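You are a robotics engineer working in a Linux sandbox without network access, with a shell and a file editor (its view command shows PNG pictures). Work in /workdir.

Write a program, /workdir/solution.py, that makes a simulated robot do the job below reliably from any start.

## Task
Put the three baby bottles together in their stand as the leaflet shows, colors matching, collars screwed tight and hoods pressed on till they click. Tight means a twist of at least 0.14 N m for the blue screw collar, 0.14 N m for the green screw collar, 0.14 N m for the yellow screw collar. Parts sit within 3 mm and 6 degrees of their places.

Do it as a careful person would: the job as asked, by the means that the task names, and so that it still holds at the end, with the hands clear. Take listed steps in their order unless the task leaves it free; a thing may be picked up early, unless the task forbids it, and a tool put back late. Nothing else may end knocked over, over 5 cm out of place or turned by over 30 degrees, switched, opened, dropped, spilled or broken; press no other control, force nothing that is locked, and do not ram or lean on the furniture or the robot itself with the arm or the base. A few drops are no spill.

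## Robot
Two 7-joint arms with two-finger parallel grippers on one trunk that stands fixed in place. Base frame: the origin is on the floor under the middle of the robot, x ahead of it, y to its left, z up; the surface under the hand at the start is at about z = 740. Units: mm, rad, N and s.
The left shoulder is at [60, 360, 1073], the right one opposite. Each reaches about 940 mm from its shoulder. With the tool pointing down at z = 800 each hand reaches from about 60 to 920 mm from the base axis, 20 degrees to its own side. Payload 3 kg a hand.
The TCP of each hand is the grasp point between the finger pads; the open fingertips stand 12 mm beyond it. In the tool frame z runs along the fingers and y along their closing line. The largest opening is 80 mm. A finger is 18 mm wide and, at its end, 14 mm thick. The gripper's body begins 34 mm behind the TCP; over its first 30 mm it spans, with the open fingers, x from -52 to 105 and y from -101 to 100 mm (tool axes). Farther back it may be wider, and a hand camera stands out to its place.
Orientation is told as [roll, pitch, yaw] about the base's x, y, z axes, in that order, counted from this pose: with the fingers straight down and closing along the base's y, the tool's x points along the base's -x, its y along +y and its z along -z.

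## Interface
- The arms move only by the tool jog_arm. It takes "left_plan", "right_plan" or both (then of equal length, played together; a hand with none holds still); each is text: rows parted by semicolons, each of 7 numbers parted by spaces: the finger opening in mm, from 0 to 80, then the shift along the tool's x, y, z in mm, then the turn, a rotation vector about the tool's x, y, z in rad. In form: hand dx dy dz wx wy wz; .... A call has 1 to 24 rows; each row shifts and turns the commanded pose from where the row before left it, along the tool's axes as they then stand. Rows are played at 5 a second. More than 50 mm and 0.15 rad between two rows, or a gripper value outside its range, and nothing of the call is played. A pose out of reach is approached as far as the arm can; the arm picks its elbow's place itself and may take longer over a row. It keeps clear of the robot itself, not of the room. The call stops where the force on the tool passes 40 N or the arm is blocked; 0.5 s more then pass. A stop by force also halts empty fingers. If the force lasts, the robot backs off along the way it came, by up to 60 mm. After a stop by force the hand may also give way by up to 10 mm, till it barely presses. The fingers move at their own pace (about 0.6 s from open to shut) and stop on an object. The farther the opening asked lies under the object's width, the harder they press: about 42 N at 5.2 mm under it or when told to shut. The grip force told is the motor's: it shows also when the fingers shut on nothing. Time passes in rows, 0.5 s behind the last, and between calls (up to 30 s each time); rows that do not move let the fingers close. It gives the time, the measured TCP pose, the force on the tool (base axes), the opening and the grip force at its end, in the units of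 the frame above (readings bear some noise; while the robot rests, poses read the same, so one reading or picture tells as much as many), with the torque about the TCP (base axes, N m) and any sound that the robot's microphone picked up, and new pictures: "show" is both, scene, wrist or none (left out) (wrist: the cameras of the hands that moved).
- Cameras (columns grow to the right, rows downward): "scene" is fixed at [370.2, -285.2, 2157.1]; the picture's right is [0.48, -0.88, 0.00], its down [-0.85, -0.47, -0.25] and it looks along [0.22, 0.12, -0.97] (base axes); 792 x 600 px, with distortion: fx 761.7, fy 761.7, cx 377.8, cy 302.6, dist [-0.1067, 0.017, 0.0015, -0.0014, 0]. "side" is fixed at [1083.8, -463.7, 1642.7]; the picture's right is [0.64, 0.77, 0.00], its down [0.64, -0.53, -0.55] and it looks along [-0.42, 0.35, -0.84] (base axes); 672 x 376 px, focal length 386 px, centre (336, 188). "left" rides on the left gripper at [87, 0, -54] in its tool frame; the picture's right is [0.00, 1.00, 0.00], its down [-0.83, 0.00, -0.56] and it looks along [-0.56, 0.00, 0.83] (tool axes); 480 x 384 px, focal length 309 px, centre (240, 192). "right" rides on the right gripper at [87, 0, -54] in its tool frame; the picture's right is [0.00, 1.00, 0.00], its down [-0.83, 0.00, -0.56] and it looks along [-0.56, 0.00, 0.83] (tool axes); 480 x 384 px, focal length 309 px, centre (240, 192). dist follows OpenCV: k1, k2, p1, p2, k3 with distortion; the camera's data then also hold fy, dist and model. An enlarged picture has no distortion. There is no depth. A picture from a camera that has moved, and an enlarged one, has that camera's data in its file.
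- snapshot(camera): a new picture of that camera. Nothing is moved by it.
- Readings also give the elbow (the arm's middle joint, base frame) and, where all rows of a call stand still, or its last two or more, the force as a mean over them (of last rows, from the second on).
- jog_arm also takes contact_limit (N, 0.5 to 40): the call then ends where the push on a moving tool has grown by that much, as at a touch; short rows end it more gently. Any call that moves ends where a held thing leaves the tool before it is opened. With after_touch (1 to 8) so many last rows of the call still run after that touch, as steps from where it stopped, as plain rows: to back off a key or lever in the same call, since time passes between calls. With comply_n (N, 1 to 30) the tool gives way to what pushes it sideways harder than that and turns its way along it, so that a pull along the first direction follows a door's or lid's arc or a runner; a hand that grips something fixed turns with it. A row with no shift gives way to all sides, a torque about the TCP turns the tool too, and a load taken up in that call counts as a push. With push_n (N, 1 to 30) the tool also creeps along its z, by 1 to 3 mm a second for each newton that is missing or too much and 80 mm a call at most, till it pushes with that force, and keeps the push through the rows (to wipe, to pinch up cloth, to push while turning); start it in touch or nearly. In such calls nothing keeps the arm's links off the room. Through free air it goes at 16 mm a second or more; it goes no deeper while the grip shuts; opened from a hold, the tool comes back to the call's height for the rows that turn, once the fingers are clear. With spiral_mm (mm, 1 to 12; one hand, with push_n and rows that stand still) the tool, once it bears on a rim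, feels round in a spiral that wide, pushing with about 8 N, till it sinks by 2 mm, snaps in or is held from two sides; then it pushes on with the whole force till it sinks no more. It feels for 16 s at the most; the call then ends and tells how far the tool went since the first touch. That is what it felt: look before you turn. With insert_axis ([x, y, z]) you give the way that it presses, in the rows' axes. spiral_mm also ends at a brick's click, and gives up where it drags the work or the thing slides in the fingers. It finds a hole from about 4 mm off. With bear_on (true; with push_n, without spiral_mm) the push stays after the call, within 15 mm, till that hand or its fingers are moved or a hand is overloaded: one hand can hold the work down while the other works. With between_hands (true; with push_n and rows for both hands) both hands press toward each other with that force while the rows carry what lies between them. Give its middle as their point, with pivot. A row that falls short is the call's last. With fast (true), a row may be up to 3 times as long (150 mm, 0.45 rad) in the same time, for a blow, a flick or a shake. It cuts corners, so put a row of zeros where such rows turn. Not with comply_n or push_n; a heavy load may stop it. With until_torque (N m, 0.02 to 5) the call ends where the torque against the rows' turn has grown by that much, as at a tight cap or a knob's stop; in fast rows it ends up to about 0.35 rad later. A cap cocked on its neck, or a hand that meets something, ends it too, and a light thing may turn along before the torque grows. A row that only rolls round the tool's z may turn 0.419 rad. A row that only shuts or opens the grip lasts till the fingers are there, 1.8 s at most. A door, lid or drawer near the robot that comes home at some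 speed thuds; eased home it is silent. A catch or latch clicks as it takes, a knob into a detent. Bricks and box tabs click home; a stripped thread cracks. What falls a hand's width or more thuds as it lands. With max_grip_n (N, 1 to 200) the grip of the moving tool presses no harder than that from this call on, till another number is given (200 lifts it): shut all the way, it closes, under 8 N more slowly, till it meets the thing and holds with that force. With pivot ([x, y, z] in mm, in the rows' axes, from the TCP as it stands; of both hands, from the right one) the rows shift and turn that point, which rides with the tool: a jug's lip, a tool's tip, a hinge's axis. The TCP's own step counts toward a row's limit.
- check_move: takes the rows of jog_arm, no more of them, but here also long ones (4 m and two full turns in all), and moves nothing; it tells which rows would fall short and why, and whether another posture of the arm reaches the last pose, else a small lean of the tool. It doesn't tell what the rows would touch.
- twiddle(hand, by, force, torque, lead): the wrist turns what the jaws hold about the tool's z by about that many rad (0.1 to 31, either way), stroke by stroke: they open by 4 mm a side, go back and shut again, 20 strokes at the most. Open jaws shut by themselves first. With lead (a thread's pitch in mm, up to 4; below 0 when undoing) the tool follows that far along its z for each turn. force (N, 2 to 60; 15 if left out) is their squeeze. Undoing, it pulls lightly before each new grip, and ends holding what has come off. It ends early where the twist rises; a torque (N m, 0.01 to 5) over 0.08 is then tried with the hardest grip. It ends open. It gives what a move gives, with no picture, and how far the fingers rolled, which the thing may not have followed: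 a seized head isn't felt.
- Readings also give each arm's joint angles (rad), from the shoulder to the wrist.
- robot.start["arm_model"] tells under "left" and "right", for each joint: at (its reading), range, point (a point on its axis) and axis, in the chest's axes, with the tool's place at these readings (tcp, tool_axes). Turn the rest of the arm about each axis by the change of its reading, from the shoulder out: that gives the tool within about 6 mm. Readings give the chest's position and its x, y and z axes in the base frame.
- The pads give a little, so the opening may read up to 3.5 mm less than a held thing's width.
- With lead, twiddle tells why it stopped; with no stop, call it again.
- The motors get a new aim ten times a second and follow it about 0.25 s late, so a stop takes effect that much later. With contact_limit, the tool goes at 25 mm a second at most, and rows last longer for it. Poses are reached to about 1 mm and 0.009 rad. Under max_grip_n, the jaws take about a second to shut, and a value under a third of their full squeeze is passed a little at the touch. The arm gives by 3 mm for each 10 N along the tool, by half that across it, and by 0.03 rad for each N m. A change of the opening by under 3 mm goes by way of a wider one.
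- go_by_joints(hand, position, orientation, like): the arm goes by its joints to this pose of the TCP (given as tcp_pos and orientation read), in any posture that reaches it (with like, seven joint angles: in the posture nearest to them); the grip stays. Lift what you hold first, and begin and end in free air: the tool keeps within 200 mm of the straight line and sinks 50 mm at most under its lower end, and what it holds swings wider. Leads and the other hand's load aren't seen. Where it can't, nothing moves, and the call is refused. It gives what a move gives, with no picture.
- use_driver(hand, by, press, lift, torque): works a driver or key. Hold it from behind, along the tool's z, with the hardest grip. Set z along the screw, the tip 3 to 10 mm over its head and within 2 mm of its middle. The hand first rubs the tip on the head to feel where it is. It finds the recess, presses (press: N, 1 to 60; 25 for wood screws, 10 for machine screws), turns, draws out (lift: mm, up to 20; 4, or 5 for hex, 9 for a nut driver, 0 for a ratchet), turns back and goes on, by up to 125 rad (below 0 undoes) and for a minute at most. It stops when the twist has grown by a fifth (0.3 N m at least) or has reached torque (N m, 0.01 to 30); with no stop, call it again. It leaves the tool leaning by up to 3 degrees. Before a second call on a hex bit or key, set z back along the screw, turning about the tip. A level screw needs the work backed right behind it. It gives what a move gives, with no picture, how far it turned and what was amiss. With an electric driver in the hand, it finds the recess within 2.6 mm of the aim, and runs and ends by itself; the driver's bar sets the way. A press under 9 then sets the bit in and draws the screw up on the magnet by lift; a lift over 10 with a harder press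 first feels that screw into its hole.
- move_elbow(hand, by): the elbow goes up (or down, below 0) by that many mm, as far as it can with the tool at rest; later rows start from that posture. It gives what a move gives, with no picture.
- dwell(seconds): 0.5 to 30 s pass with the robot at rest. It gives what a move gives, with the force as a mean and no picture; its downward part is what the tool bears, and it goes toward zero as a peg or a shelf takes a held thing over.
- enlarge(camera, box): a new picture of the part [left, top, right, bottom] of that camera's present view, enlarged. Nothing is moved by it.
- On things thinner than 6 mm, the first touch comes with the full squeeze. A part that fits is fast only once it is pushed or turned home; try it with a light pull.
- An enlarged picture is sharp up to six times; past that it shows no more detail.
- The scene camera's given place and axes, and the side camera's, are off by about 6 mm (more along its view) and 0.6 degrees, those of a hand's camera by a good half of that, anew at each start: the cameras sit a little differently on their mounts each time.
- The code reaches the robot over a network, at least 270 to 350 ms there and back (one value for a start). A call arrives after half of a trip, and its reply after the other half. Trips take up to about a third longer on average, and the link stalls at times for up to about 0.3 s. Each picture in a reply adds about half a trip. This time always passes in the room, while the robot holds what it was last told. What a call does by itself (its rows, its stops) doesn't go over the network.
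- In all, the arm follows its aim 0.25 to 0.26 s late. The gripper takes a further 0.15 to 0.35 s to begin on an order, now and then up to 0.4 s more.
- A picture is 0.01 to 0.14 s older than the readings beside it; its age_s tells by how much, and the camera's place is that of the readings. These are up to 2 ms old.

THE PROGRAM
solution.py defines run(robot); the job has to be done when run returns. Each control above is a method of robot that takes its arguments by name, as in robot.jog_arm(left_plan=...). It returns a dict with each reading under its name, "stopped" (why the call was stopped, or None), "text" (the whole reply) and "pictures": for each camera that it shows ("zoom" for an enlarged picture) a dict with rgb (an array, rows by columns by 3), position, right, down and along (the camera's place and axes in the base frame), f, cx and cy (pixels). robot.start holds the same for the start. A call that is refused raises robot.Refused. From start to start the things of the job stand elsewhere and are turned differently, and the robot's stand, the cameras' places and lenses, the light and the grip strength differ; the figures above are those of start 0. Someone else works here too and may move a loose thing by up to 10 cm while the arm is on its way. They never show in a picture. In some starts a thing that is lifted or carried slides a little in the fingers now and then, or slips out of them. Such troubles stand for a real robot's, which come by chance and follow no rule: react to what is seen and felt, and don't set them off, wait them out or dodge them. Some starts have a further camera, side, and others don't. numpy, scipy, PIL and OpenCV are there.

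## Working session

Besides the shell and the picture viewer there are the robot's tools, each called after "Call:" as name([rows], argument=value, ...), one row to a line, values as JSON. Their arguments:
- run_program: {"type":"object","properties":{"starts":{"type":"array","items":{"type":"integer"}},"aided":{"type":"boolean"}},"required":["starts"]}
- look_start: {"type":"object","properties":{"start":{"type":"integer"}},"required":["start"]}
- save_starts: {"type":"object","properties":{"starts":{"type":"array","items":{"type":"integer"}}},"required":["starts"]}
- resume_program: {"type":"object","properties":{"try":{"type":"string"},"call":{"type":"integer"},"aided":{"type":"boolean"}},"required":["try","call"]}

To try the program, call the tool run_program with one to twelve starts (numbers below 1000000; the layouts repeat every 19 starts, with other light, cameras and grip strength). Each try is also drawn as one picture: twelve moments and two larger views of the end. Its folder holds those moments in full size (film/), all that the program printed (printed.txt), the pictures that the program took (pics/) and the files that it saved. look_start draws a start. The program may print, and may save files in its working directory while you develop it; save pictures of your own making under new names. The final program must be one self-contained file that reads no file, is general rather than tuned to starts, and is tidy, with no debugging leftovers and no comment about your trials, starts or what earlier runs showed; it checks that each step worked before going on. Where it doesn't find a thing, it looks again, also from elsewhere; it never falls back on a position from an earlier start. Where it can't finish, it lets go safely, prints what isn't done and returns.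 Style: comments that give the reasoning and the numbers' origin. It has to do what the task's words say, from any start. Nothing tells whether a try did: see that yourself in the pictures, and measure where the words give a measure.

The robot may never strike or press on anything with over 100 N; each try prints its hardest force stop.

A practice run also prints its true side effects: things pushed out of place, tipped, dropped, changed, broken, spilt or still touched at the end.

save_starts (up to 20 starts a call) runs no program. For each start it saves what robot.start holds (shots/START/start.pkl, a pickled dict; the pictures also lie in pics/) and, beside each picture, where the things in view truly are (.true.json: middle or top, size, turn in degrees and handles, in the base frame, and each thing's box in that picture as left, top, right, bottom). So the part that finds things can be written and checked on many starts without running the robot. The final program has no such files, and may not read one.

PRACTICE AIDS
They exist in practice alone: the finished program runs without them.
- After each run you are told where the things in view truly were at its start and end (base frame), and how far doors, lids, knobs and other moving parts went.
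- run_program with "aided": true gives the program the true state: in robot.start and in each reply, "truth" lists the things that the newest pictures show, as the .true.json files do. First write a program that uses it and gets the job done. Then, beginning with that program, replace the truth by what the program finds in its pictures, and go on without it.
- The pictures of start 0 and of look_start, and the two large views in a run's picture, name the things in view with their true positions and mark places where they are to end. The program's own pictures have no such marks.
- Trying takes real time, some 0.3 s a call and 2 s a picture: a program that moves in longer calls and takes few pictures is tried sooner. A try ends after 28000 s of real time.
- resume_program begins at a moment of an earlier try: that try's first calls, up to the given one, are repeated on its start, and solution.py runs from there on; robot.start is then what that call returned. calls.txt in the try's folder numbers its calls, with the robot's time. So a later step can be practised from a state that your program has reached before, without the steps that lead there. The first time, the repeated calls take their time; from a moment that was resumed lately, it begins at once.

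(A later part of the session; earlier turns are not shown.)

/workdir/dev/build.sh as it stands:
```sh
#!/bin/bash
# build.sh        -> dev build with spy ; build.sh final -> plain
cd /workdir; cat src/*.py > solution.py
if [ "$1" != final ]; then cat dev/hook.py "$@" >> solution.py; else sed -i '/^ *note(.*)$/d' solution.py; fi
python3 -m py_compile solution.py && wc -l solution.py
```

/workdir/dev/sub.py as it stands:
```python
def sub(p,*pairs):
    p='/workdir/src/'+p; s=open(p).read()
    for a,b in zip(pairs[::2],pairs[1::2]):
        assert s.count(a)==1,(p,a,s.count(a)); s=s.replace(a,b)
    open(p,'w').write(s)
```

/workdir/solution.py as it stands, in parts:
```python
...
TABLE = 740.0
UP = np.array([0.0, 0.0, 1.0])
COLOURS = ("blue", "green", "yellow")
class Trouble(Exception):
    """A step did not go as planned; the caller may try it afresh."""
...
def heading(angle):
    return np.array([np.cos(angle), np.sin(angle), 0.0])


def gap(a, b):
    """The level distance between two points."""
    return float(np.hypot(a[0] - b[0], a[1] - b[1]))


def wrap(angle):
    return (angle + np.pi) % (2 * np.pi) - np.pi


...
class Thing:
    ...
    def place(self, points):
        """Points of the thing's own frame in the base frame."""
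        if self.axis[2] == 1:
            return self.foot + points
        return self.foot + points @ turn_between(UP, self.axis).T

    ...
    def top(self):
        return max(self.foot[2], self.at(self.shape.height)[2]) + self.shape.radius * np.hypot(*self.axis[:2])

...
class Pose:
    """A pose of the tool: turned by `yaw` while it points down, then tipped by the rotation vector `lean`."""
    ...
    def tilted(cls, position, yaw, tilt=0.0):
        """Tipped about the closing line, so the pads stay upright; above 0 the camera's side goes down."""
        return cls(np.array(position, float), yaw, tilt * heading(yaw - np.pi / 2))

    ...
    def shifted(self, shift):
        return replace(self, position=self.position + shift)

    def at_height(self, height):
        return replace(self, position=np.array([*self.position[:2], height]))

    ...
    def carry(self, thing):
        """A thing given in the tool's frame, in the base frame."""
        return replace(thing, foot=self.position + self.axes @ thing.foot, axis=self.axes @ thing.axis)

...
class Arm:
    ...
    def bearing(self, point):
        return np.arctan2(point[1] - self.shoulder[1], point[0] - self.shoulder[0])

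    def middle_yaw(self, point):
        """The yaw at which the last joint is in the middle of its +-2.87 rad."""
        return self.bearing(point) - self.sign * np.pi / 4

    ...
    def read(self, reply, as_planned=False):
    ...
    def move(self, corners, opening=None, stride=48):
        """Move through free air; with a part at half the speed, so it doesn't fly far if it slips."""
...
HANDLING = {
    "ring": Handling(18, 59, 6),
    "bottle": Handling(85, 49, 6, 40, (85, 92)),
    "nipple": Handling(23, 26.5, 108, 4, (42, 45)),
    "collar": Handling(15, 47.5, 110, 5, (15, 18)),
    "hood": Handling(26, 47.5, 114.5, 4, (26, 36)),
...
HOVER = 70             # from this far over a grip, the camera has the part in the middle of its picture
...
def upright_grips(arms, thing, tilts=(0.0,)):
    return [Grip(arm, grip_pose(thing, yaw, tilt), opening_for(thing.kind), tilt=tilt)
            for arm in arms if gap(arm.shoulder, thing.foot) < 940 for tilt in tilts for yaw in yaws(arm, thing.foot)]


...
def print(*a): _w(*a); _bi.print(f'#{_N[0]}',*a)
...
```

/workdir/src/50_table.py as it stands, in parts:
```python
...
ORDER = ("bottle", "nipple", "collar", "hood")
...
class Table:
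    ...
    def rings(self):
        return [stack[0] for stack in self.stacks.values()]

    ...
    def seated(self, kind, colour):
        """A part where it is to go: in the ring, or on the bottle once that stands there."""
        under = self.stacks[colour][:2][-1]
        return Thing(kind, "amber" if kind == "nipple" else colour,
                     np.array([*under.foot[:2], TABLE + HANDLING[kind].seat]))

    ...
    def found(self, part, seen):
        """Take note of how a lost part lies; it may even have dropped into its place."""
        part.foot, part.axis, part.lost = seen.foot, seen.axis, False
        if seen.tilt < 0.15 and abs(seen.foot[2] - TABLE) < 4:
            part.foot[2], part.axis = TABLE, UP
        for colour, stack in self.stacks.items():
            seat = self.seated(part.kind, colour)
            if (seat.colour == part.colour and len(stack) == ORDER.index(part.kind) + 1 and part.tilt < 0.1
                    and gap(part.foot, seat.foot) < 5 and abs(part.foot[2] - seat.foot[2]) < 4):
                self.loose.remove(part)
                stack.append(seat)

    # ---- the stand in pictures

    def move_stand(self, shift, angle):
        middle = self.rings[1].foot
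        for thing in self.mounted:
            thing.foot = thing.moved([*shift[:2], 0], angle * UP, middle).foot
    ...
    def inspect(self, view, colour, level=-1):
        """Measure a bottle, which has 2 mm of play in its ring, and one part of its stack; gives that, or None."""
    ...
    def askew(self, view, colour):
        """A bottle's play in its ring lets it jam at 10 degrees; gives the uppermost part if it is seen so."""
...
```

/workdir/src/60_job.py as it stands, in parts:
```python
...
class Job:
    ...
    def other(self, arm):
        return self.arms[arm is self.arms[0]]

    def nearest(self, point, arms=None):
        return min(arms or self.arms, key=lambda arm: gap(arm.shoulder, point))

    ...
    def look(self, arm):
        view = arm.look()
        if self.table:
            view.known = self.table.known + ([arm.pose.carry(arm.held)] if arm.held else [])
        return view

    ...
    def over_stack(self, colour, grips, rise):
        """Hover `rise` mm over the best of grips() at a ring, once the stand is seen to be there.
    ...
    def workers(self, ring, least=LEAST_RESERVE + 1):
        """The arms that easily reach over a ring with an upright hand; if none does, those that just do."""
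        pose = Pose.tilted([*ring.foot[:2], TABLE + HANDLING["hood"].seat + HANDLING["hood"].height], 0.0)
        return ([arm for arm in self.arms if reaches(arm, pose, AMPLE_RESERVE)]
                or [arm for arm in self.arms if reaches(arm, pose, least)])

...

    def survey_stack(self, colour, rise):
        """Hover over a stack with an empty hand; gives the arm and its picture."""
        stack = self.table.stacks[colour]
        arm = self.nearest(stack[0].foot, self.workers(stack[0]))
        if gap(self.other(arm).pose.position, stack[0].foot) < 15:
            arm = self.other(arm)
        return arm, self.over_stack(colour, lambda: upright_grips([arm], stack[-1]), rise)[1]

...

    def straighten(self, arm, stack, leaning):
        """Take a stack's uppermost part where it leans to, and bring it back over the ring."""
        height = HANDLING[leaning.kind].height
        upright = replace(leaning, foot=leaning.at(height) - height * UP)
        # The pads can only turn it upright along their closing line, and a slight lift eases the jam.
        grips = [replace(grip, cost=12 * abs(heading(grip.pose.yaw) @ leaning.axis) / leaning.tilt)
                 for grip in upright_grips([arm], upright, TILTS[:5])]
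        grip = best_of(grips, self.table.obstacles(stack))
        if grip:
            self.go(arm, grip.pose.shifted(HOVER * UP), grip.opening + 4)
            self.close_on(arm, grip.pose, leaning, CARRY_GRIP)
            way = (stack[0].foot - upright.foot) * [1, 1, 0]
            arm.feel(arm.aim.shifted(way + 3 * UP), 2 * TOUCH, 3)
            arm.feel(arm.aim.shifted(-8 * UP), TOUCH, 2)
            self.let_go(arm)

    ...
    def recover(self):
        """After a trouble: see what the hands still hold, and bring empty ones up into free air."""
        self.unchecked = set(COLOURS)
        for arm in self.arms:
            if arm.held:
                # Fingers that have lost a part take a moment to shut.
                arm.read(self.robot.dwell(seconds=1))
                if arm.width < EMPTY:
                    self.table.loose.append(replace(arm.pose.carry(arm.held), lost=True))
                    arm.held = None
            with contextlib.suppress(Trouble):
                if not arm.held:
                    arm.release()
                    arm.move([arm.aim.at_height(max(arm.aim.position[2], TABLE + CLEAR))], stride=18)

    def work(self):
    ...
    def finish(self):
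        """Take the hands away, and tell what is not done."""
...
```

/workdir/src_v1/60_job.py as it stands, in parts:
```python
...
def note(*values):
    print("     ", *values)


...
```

```bash
cd /workdir/dev; python3 - <<'EOF'
from sub import sub
s=open('/workdir/src/60_job.py').read()
a=s.index('    def survey_stack(self'); b=s.index('    def straighten(self')
s=s[:a]+'''    def survey_stack(self, colour, rise, swing=0.0):
        """Hover over a stack with an empty hand, swung to one side; gives the arm and its picture."""
        stack = self.table.stacks[colour]
        arm = self.nearest(stack[0].foot, self.workers(stack[0]))
        if gap(self.other(arm).pose.position, stack[0].foot) < 15:
            arm = self.other(arm)

        def grips():
            return [replace(grip, cost=4 * abs(grip.pose.yaw - arm.bearing(stack[0].foot) - swing))
                    for grip in upright_grips([arm], stack[-1])]

        return arm, self.over_stack(colour, grips, rise)[1]

    def check(self, colour):
        """See that the uppermost part of a stack sits within the 3 mm and 6 degrees asked for."""
        stack = self.table.stacks[colour]
        part = stack[-1]
        for swing in (0, 0.7, -0.7):
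            arm, view = self.survey_stack(colour, HOVER, swing)
            seen = self.table.inspect(view, colour)
            # It can't sit too low, so that side is left to the picture's error.
            if seen and -4 < seen.foot[2] - part.foot[2] < 2.5 and seen.tilt < 0.09:
                self.unchecked.remove(colour)
                return
            leaning = self.table.askew(view, colour)
            if leaning:
                self.straighten(arm, stack, leaning)
                raise Trouble("it had jammed askew in its ring")
        if part not in self.caught:
            self.table.loose.append(replace(stack.pop(), lost=True))
        raise Trouble(f"the {part} isn't seen to sit in its place")

'''+s[b:]
open('/workdir/src/60_job.py','w').write(s)
sub('60_job.py',
'''                    self.table.loose.append(replace(arm.pose.carry(arm.held), lost=True))
                    arm.held = None
''','''                    part, arm.held = arm.pose.carry(arm.held), None
                    # Lost over its place, it has most likely dropped in; the check that is due will tell.
                    if not self.table.adopt(part, 30):
                        self.table.loose.append(replace(part, lost=True))
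''')
sub('50_table.py',
'''        """Take note of how a lost part lies; it may even have dropped into its place."""
        part.foot, part.axis, part.lost = seen.foot, seen.axis, False
        if seen.tilt < 0.15 and abs(seen.foot[2] - TABLE) < 4:
            part.foot[2], part.axis = TABLE, UP
        for colour, stack in self.stacks.items():
            seat = self.seated(part.kind, colour)
            if (seat.colour == part.colour and len(stack) == ORDER.index(part.kind) + 1 and part.tilt < 0.1
                    and gap(part.foot, seat.foot) < 5 and abs(part.foot[2] - seat.foot[2]) < 4):
                self.loose.remove(part)
                stack.append(seat)
''','''        """Take note of how a lost part lies; it may even have dropped into its place."""
        part.foot, part.axis, part.lost = seen.foot, seen.axis, False
        if seen.tilt < 0.15 and abs(seen.foot[2] - TABLE) < 4:
            part.foot[2], part.axis = TABLE, UP
        elif seen.tilt < 0.1 and abs(seen.foot[2] - TABLE - HANDLING[part.kind].seat) < 4 and self.adopt(part, 5):
            self.loose.remove(part)

    def adopt(self, part, within):
        """Count a part as put in its place if it is that near to a stack that is due for it; tells whether it is."""
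        for colour, stack in self.stacks.items():
            seat = self.seated(part.kind, colour)
            if seat.colour == part.colour and len(stack) == ORDER.index(part.kind) + 1 and gap(part.foot, seat.foot) < within:
                stack.append(seat)
                return True
        return False
''')
EOF
cat > y3.py <<'EOF'
# drops over the stack, and knocks
def _run(robot):
    job=Job(robot); sp=robot.start['truth']
    st=[t for t in sp if 'stand' in t['name']][0]; k=int(st['centre'][0]+st['centre'][1]); rng=np.random.default_rng(k)
    chores=job.chores; done=[]; dropped=[]
    lower=job.lower
    def lower2(arm,foot,yaw,entry,beyond):
        if foot[2]>TABLE+3 and dropped.count(arm.held.kind)<2 and str(arm.held)+str(foot[:2].round(-1)) not in dropped:
            dropped.extend([arm.held.kind,str(arm.held)+str(foot[:2].round(-1))])
            arm.move([arm.aim.shifted(np.array([*rng.normal(0,1.5,2),-rng.uniform(0,22)]))])
            print('DROP',arm.held); h=arm.held; arm.held=None; arm.grip(min(arm.width+12,80)); arm.move([arm.aim.shifted(10*UP)]); arm.grip(0,25); arm.held=h
            raise Trouble('dropped on purpose')
        return lower(arm,foot,yaw,entry,beyond)
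    job.lower=lower2
    def knock(colour,angle):
        stack=job.table.stacks[colour]; top=stack[-1]; arm,_=job.survey_stack(colour,HOVER)
        d=heading(angle); z=TABLE+{'bottle':105,'nipple':126,'collar':128,'hood':135}[top.kind]
        yaw=arm.middle_yaw(top.foot)+wrap(2*(angle-arm.middle_yaw(top.foot)))/2
        r={'bottle':20,'nipple':14,'collar':20,'hood':23}[top.kind]
        p=Pose.tilted([*(top.foot-(r+9+4)*d)[:2],z],yaw)
        arm.move([p.at_height(TABLE+200)],0); arm.move([p],stride=15)
        arm.move([p.shifted((z-TABLE)/5.6*d)],stride=12); arm.move([p.shifted(10*d),p.shifted(10*d).at_height(TABLE+200)],stride=20)
        arm.grip(60); job.unchecked.add(colour); note('KNOCKED',colour,top.kind,angle); job.look(arm)
    def mine():
        if job.table:
            c=list(job.table.stacks)[1]; s=job.table.stacks[c]
            stage={2:'bottle',4:'screw' if s[-1] in job.fast else None}.get(len(s))
            if stage and not job.unchecked-{x for x in COLOURS if len(job.table.stacks[x])==1} and done.count(stage)<2 and not any(a.held for a in job.arms):
                done.append(stage); line=job.table.rings[2].foot-job.table.rings[0].foot
                yield 'knock',knock,c,np.arctan2(line[1],line[0])+np.pi/2+rng.uniform(-.7,.7)+np.pi*len(done)
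        yield from chores()
    job.chores=mine
    try: job.work()
    finally: job.chores=chores; job.finish()
EOF
./build.sh dev/y3.py; cp ../solution.py builds/024.py; python3 t_plan.py 3
```

```text
2094 solution.py
3 18s gCl t0.30 room23; gC->816,210; yH->620,182
```

Call:
run_program(starts=[12,14,15,17], aided=true)

```text
start 12: the program ran to its end; ended at 1322 s after 676 calls; force stops 0; side effects: none; picture: runs/024_start12/film.png
truly, at the start (base frame, mm): baby bottle stand middle [700.0, -180.0, 754.0], turned -90.0 degrees; blue baby bottle middle [749.0, 76.0, 794.0], turned 135.0 degrees; bottle nipple middle [612.0, -344.0, 761.0], turned -73.0 degrees; green baby bottle middle [803.0, -208.0, 794.0], turned -140.0 degrees; bottle nipple middle [800.0, -280.0, 761.0], turned -110.0 degrees; yellow baby bottle middle [589.0, -188.0, 794.0], turned -18.0 degrees; bottle nipple middle [669.0, 114.0, 761.0], turned -151.0 degrees; blue screw collar middle [720.0, -406.0, 748.0], turned -90.0 degrees; blue bottle hood middle [633.0, 301.0, 762.0], turned 148.0 degrees; green screw collar middle [572.0, 30.0, 748.0], turned -21.0 degrees; green bottle hood middle [733.0, -673.0, 762.0], turned 125.0 degrees; yellow screw collar middle [666.0, -4.0, 748.0], turned -172.0 degrees; yellow bottle hood middle [802.0, 165.0, 762.0], turned 119.0 degrees
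truly, at the end (base frame, mm): baby bottle stand middle [701.0, -178.0, 754.0], turned -89.0 degrees; blue baby bottle middle [700.0, -102.0, 800.0], turned 153.0 degrees; bottle nipple middle [703.0, -254.0, 869.0], turned -82.0 degrees; green baby bottle middle [702.0, -178.0, 800.0], turned -98.0 degrees; bottle nipple middle [701.0, -101.0, 869.0], turned -127.0 degrees; yellow baby bottle middle [703.0, -254.0, 800.0], turned -37.0 degrees; bottle nipple middle [703.0, -178.0, 869.0], turned 178.0 degrees; blue screw collar middle [700.0, -102.0, 852.0], turned -43.0 degrees; blue bottle hood middle [700.0, -102.0, 877.0], turned 131.0 degrees; green screw collar middle [702.0, -178.0, 852.0], turned -14.0 degrees; green bottle hood middle [702.0, -178.0, 877.0], turned -169.0 degrees; yellow screw collar middle [703.0, -254.0, 852.0], turned 153.0 degrees; yellow bottle hood middle [703.0, -254.0, 877.0], turned 111.0 degrees
#38 DROP yellow bottle
#39 EVENT [699, -259, 848, 0] -> yellow bottle [700, -255, 800] t0
#41 While trying to put the yellow bottle in its ring: dropped on purpose.
#57 DROP green bottle
#58 EVENT [698, -179, 847, 0] -> green bottle [700, -180, 800] t0
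#60 While trying to put the green bottle in its ring: dropped on purpose.
#80 While trying to check the green bottle: the hand met something over the green bottle.
#94 While trying to check the green bottle: it had jammed askew in its ring.
#106 EVENT [692, -179, 803, 10] -> green bottle [700, -180, 800] t0
#155 While trying to check the blue bottle: it had jammed askew in its ring.
#174 DROP nipple
#177 While trying to put the nipple on the yellow bottle: dropped on purpose.
#198 DROP nipple
#201 While trying to put the nipple on the green bottle: dropped on purpose.
#241 DROP yellow collar
#242 EVENT [697, -256, 924, 0] -> yellow collar [700, -256, 858] t0
#244 While trying to put the collar on the yellow bottle: dropped on purpose.
#334 DROP green collar
#335 EVENT [702, -179, 909, 0] -> green collar [700, -180, 858] t0
#337 While trying to put the collar on the green bottle: dropped on purpose.
#420 EVENT [701, -179, 800, 1] -> green bottle [709, -178, 804] t11
#421 EVENT [709, -178, 804, 11] -> green bottle [700, -179, 800] t0
#421 EVENT [719, -176, 855, 11] -> green collar [700, -179, 852] t0
#421 EVENT [723, -176, 871, 11] -> nipple [700, -179, 869] t0
#430 EVENT [700, -179, 800, 0] -> green bottle [692, -180, 803] t10
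#431 EVENT [692, -180, 803, 10] -> green bottle [700, -179, 800] t0
#431 EVENT [684, -181, 854, 10] -> green collar [700, -179, 852] t0
#431 EVENT [682, -181, 871, 10] -> nipple [701, -179, 869] t0
#438 EVENT [720, -406, 748, 0] -> blue collar [663, -445, 748] t0
#440 While trying to put the collar on the blue bottle: the fingers shut to 0.0 mm on the blue collar.
#451 While trying to put the collar on the blue bottle: the blue collar was not where it had been.
#576 DROP yellow hood
#577 EVENT [705, -253, 938, 1] -> yellow hood [703, -254, 878] t0
#579 While trying to put the hood on the yellow bottle: dropped on purpose.
#611 DROP green hood
#614 While trying to put the hood on the green bottle: dropped on purpose.
#676 All three bottles are put together.
#676 cpu 62 wall 1763

start 14: the program ran to its end; ended at 1516 s after 735 calls; force stops 0; side effects: none; picture: runs/024_start14/film.png
truly, at the start (base frame, mm): baby bottle stand middle [733.0, -69.0, 754.0], turned -92.0 degrees; blue baby bottle middle [632.0, 40.0, 794.0], turned 32.0 degrees; bottle nipple middle [747.0, 238.0, 761.0], turned -173.0 degrees; green baby bottle middle [727.0, -271.0, 794.0], turned 63.0 degrees; bottle nipple middle [803.0, -454.0, 761.0], turned -166.0 degrees; yellow baby bottle middle [841.0, -23.0, 794.0], turned -140.0 degrees; bottle nipple middle [636.0, -163.0, 761.0], turned 141.0 degrees; blue screw collar middle [759.0, -361.0, 748.0], turned -179.0 degrees; blue bottle hood middle [619.0, 199.0, 762.0], turned 88.0 degrees; green screw collar middle [690.0, 312.0, 748.0], turned -2.0 degrees; green bottle hood middle [669.0, -469.0, 762.0], turned 4.0 degrees; yellow screw collar middle [853.0, -116.0, 748.0], turned -165.0 degrees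; yellow bottle hood middle [815.0, 141.0, 762.0], turned 76.0 degrees
truly, at the end (base frame, mm): baby bottle stand middle [738.0, -68.0, 754.0], turned -92.0 degrees; blue baby bottle middle [740.0, 7.0, 800.0], turned 40.0 degrees; bottle nipple middle [740.0, 8.0, 869.0], turned 158.0 degrees; green baby bottle middle [739.0, -68.0, 800.0], turned 88.0 degrees; bottle nipple middle [739.0, -68.0, 869.0], turned -143.0 degrees; yellow baby bottle middle [736.0, -144.0, 800.0], turned -174.0 degrees; bottle nipple middle [736.0, -144.0, 869.0], turned 139.0 degrees; blue screw collar middle [740.0, 7.0, 852.0], turned -143.0 degrees; blue bottle hood middle [740.0, 7.0, 877.0], turned 59.0 degrees; green screw collar middle [739.0, -68.0, 852.0], turned -53.0 degrees; green bottle hood middle [739.0, -68.0, 877.0], turned 53.0 degrees; yellow screw collar middle [736.0, -144.0, 852.0], turned 32.0 degrees; yellow bottle hood middle [736.0, -144.0, 877.0], turned 29.0 degrees
#72 DROP yellow bottle
#73 EVENT [730, -142, 846, 0] -> yellow bottle [730, -145, 800] t0
#75 While trying to put the yellow bottle in its ring: dropped on purpose.
#91 DROP green bottle
#92 EVENT [731, -74, 836, 0] -> green bottle [734, -70, 800] t0
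#94 While trying to put the green bottle in its ring: dropped on purpose.
#120 While trying to check the green bottle: it had jammed askew in its ring.
#163 DROP nipple
#166 While trying to put the nipple on the yellow bottle: dropped on purpose.
#182 While trying to check the green bottle: it had jammed askew in its ring.
#203 DROP nipple
#206 While trying to put the nipple on the green bottle: dropped on purpose.
#245 DROP yellow collar
#246 EVENT [730, -141, 913, 0] -> yellow collar [730, -143, 865] t21
#248 While trying to put the collar on the yellow bottle: dropped on purpose.
#264 While trying to check the yellow bottle: it had jammed askew in its ring.
#277 While trying to check the yellow bottle: it had jammed askew in its ring.
#285 While trying to check the yellow bottle: the yellow collar isn't seen to sit in its place.
#438 DROP green collar
#439 EVENT [734, -69, 909, 0] -> green collar [736, -70, 858] t0
#441 While trying to put the collar on the green bottle: dropped on purpose.
#521 EVENT [737, -69, 800, 0] -> green bottle [745, -70, 803] t11
#522 EVENT [745, -70, 803, 11] -> green bottle [736, -69, 800] t0
#522 EVENT [755, -71, 854, 11] -> green collar [736, -69, 852] t0
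#522 EVENT [758, -71, 871, 11] -> nipple [736, -68, 869] t0
#531 EVENT [736, -69, 800, 0] -> green bottle [729, -70, 803] t11
#532 EVENT [729, -70, 803, 11] -> green bottle [737, -69, 800] t0
#532 EVENT [720, -71, 854, 10] -> green collar [737, -69, 852] t0
#532 EVENT [716, -71, 871, 11] -> nipple [737, -68, 869] t0
#648 DROP yellow hood
#649 EVENT [734, -144, 942, 0] -> yellow hood [736, -144, 878] t0
#651 While trying to put the hood on the yellow bottle: dropped on purpose.
#686 DROP green hood
#687 EVENT [738, -67, 934, 0] -> green hood [739, -68, 878] t0
#689 While trying to put the hood on the green bottle: dropped on purpose.
#735 All three bottles are put together.
#735 cpu 81 wall 2004

start 15: the program ran to its end; ended at 1753 s after 822 calls; force stops 0; side effects: none; picture: runs/024_start15/film.png
truly, at the start (base frame, mm): baby bottle stand middle [756.0, -77.0, 754.0], turned -96.0 degrees; blue baby bottle middle [553.0, 61.0, 794.0], turned -10.0 degrees; bottle nipple middle [640.0, 13.0, 761.0], turned 135.0 degrees; green baby bottle middle [644.0, -386.0, 794.0], turned -53.0 degrees; bottle nipple middle [551.0, -424.0, 761.0], turned 67.0 degrees; yellow baby bottle middle [604.0, -498.0, 794.0], turned -9.0 degrees; bottle nipple middle [796.0, -265.0, 761.0], turned -98.0 degrees; blue screw collar middle [742.0, -409.0, 748.0], turned 105.0 degrees; blue bottle hood middle [602.0, 300.0, 762.0], turned -77.0 degrees; green screw collar middle [559.0, -51.0, 748.0], turned -26.0 degrees; green bottle hood middle [729.0, -280.0, 762.0], turned 80.0 degrees; yellow screw collar middle [677.0, 153.0, 748.0], turned 85.0 degrees; yellow bottle hood middle [756.0, 324.0, 762.0], turned -76.0 degrees
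truly, at the end (base frame, mm): baby bottle stand middle [758.0, -71.0, 754.0], turned -96.0 degrees; blue baby bottle middle [766.0, 4.0, 800.0], turned -9.0 degrees; bottle nipple middle [757.0, -71.0, 869.0], turned 122.0 degrees; green baby bottle middle [758.0, -71.0, 800.0], turned -4.0 degrees; bottle nipple middle [751.0, -147.0, 869.0], turned 71.0 degrees; yellow baby bottle middle [751.0, -147.0, 800.0], turned -14.0 degrees; bottle nipple middle [767.0, 4.0, 869.0], turned -63.0 degrees; blue screw collar middle [766.0, 4.0, 852.0], turned 134.0 degrees; blue bottle hood middle [766.0, 4.0, 877.0], turned -114.0 degrees; green screw collar middle [758.0, -71.0, 858.0], turned -21.0 degrees; green bottle hood middle [729.0, -280.0, 762.0], turned 80.0 degrees; yellow screw collar middle [751.0, -147.0, 852.0], turned 78.0 degrees; yellow bottle hood middle [751.0, -147.0, 877.0], turned -99.0 degrees
ped on purpose.
#87 While trying to check the green bottle: it had jammed askew in its ring.
#115 While trying to check the green bottle: it had jammed askew in its ring.
#149 DROP nipple
#150 EVENT [753, -149, 906, 0] -> nipple [565, -245, 767] t59
#151 EVENT [565, -245, 767, 59] -> nipple [542, -255, 761] t0
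#152 While trying to put the nipple on the yellow bottle: dropped on purpose.
#162 While trying to check the yellow bottle: the nipple isn't seen to sit in its place.
#226 DROP nipple
#229 While trying to put the nipple on the green bottle: dropped on purpose.
#311 DROP yellow collar
#312 EVENT [755, -151, 919, 0] -> yellow collar [751, -152, 858] t0
#314 While trying to put the collar on the yellow bottle: dropped on purpose.
#400 DROP green collar
#401 EVENT [764, -71, 927, 0] -> green collar [762, -74, 864] t17
#403 While trying to put the collar on the green bottle: dropped on purpose.
#434 While trying to screw the green collar tight: the fingers shut to 45.6 mm on the green collar.
#449 While trying to check the green bottle: it had jammed askew in its ring.
#465 While trying to screw the green collar tight: the fingers shut to 45.2 mm on the green collar.
#490 While trying to screw the green collar tight: the fingers shut to 45.6 mm on the green collar.
#507 While trying to screw the green collar tight: the fingers shut to 45.4 mm on the green collar.
#524 While trying to screw the green collar tight: the fingers shut to 45.5 mm on the green collar.
#544 While trying to screw the green collar tight: the fingers shut to 45.3 mm on the green collar.
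#563 While trying to screw the green collar tight: the fingers shut to 45.3 mm on the green collar.
#581 While trying to screw the green collar tight: the fingers shut to 45.6 mm on the green collar.
#592 While trying to check the green bottle: the green collar isn't seen to sit in its place.
#613 EVENT [742, -409, 748, 0] -> blue collar [650, -388, 748] t0
#615 While trying to put the collar on the blue bottle: the fingers shut to 0.0 mm on the blue collar.
#636 While trying to put the collar on the blue bottle: the blue collar was not where it had been.
#756 DROP yellow hood
#759 While trying to put the hood on the yellow bottle: dropped on purpose.
#794 DROP blue hood
#795 EVENT [768, 4, 933, 0] -> blue hood [766, 5, 878] t0
#797 While trying to put the hood on the blue bottle: dropped on purpose.
#822 Not done: screw the green collar tight; put the hood on the green bottle.
#822 cpu 96 wall 2197

start 17: the program ran to its end; ended at 1627 s after 747 calls; force stops 0; side effects: none; picture: runs/024_start17/film.png
truly, at the start (base frame, mm): baby bottle stand middle [700.0, 20.0, 754.0], turned -90.0 degrees; blue baby bottle middle [791.0, 47.0, 794.0], turned -22.0 degrees; bottle nipple middle [577.0, 316.0, 761.0], turned 170.0 degrees; green baby bottle middle [796.0, -36.0, 794.0], turned -138.0 degrees; bottle nipple middle [730.0, -144.0, 761.0], turned -169.0 degrees; yellow baby bottle middle [792.0, -241.0, 794.0], turned -127.0 degrees; bottle nipple middle [820.0, 244.0, 761.0], turned -97.0 degrees; blue screw collar middle [647.0, -206.0, 748.0], turned 55.0 degrees; blue bottle hood middle [650.0, 437.0, 762.0], turned 97.0 degrees; green screw collar middle [593.0, 77.0, 748.0], turned 38.0 degrees; green bottle hood middle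 [679.0, -351.0, 762.0], turned -161.0 degrees; yellow screw collar middle [601.0, -127.0, 748.0], turned -107.0 degrees; yellow bottle hood middle [656.0, 186.0, 762.0], turned 155.0 degrees; leaflet middle [951.0, -67.0, 873.0], turned -92.0 degrees
truly, at the end (base frame, mm): baby bottle stand middle [698.0, 21.0, 754.0], turned -90.0 degrees; blue baby bottle middle [698.0, 97.0, 800.0], turned -8.0 degrees; bottle nipple middle [698.0, 97.0, 869.0], turned 145.0 degrees; green baby bottle middle [699.0, 21.0, 800.0], turned -111.0 degrees; bottle nipple middle [700.0, -55.0, 869.0], turned 133.0 degrees; yellow baby bottle middle [700.0, -55.0, 800.0], turned -98.0 degrees; bottle nipple middle [699.0, 21.0, 869.0], turned -126.0 degrees; blue screw collar middle [698.0, 97.0, 852.0], turned 86.0 degrees; blue bottle hood middle [698.0, 97.0, 877.0], turned 60.0 degrees; green screw collar middle [699.0, 21.0, 852.0], turned 60.0 degrees; green bottle hood middle [699.0, 21.0, 877.0], turned -141.0 degrees; yellow screw collar middle [700.0, -55.0, 852.0], turned -93.0 degrees; yellow bottle hood middle [700.0, -55.0, 877.0], turned 147.0 degrees
#58 DROP blue bottle
#59 EVENT [697, 91, 845, 0] -> blue bottle [700, 96, 800] t0
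#61 While trying to put the blue bottle in its ring: dropped on purpose.
#93 DROP green bottle
#94 EVENT [699, 18, 837, 0] -> green bottle [700, 20, 800] t0
#96 While trying to put the green bottle in its ring: dropped on purpose.
#118 While trying to check the green bottle: the hand met something over the green bottle.
#142 While trying to check the green bottle: it had jammed askew in its ring.
#179 DROP nipple
#182 While trying to put the nipple on the blue bottle: dropped on purpose.
#205 DROP nipple
#208 While trying to put the nipple on the green bottle: dropped on purpose.
#248 DROP blue collar
#249 EVENT [696, 96, 909, 0] -> blue collar [695, 97, 858] t0
#251 While trying to put the collar on the blue bottle: dropped on purpose.
#339 DROP green collar
#340 EVENT [701, 23, 913, 0] -> green collar [699, 23, 865] t24
#342 While trying to put the collar on the green bottle: dropped on purpose.
#361 While trying to check the green bottle: it had jammed askew in its ring.
#443 EVENT [682, 19, 854, 9] -> green collar [697, 20, 852] t0
#443 EVENT [679, 18, 871, 9] -> nipple [697, 20, 869] t0
#452 EVENT [697, 20, 800, 0] -> green bottle [703, 25, 803] t10
#453 EVENT [703, 25, 803, 10] -> green bottle [696, 20, 800] t0
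#453 EVENT [711, 30, 854, 10] -> green collar [696, 20, 852] t0
#453 EVENT [713, 31, 871, 10] -> nipple [697, 19, 869] t0
#554 DROP blue hood
#555 EVENT [695, 94, 939, 0] -> blue hood [690, 90, 878] t17
#557 While trying to put the hood on the blue bottle: dropped on purpose.
#571 While trying to check the blue bottle: it had jammed askew in its ring.
#606 DROP green hood
#609 While trying to put the hood on the green bottle: dropped on purpose.
#627 While trying to check the green bottle: it had jammed askew in its ring.
#642 While trying to check the green bottle: it had jammed askew in its ring.
#656 While trying to check the green bottle: it had jammed askew in its ring.
#671 While trying to check the green bottle: it had jammed askew in its ring.
#685 While trying to check the green bottle: it had jammed askew in its ring.
#739 While trying to check the yellow bottle: the yellow hood isn't seen to sit in its place.
#747 Not done: check the green bottle.
#747 cpu 158 wall 2171
```

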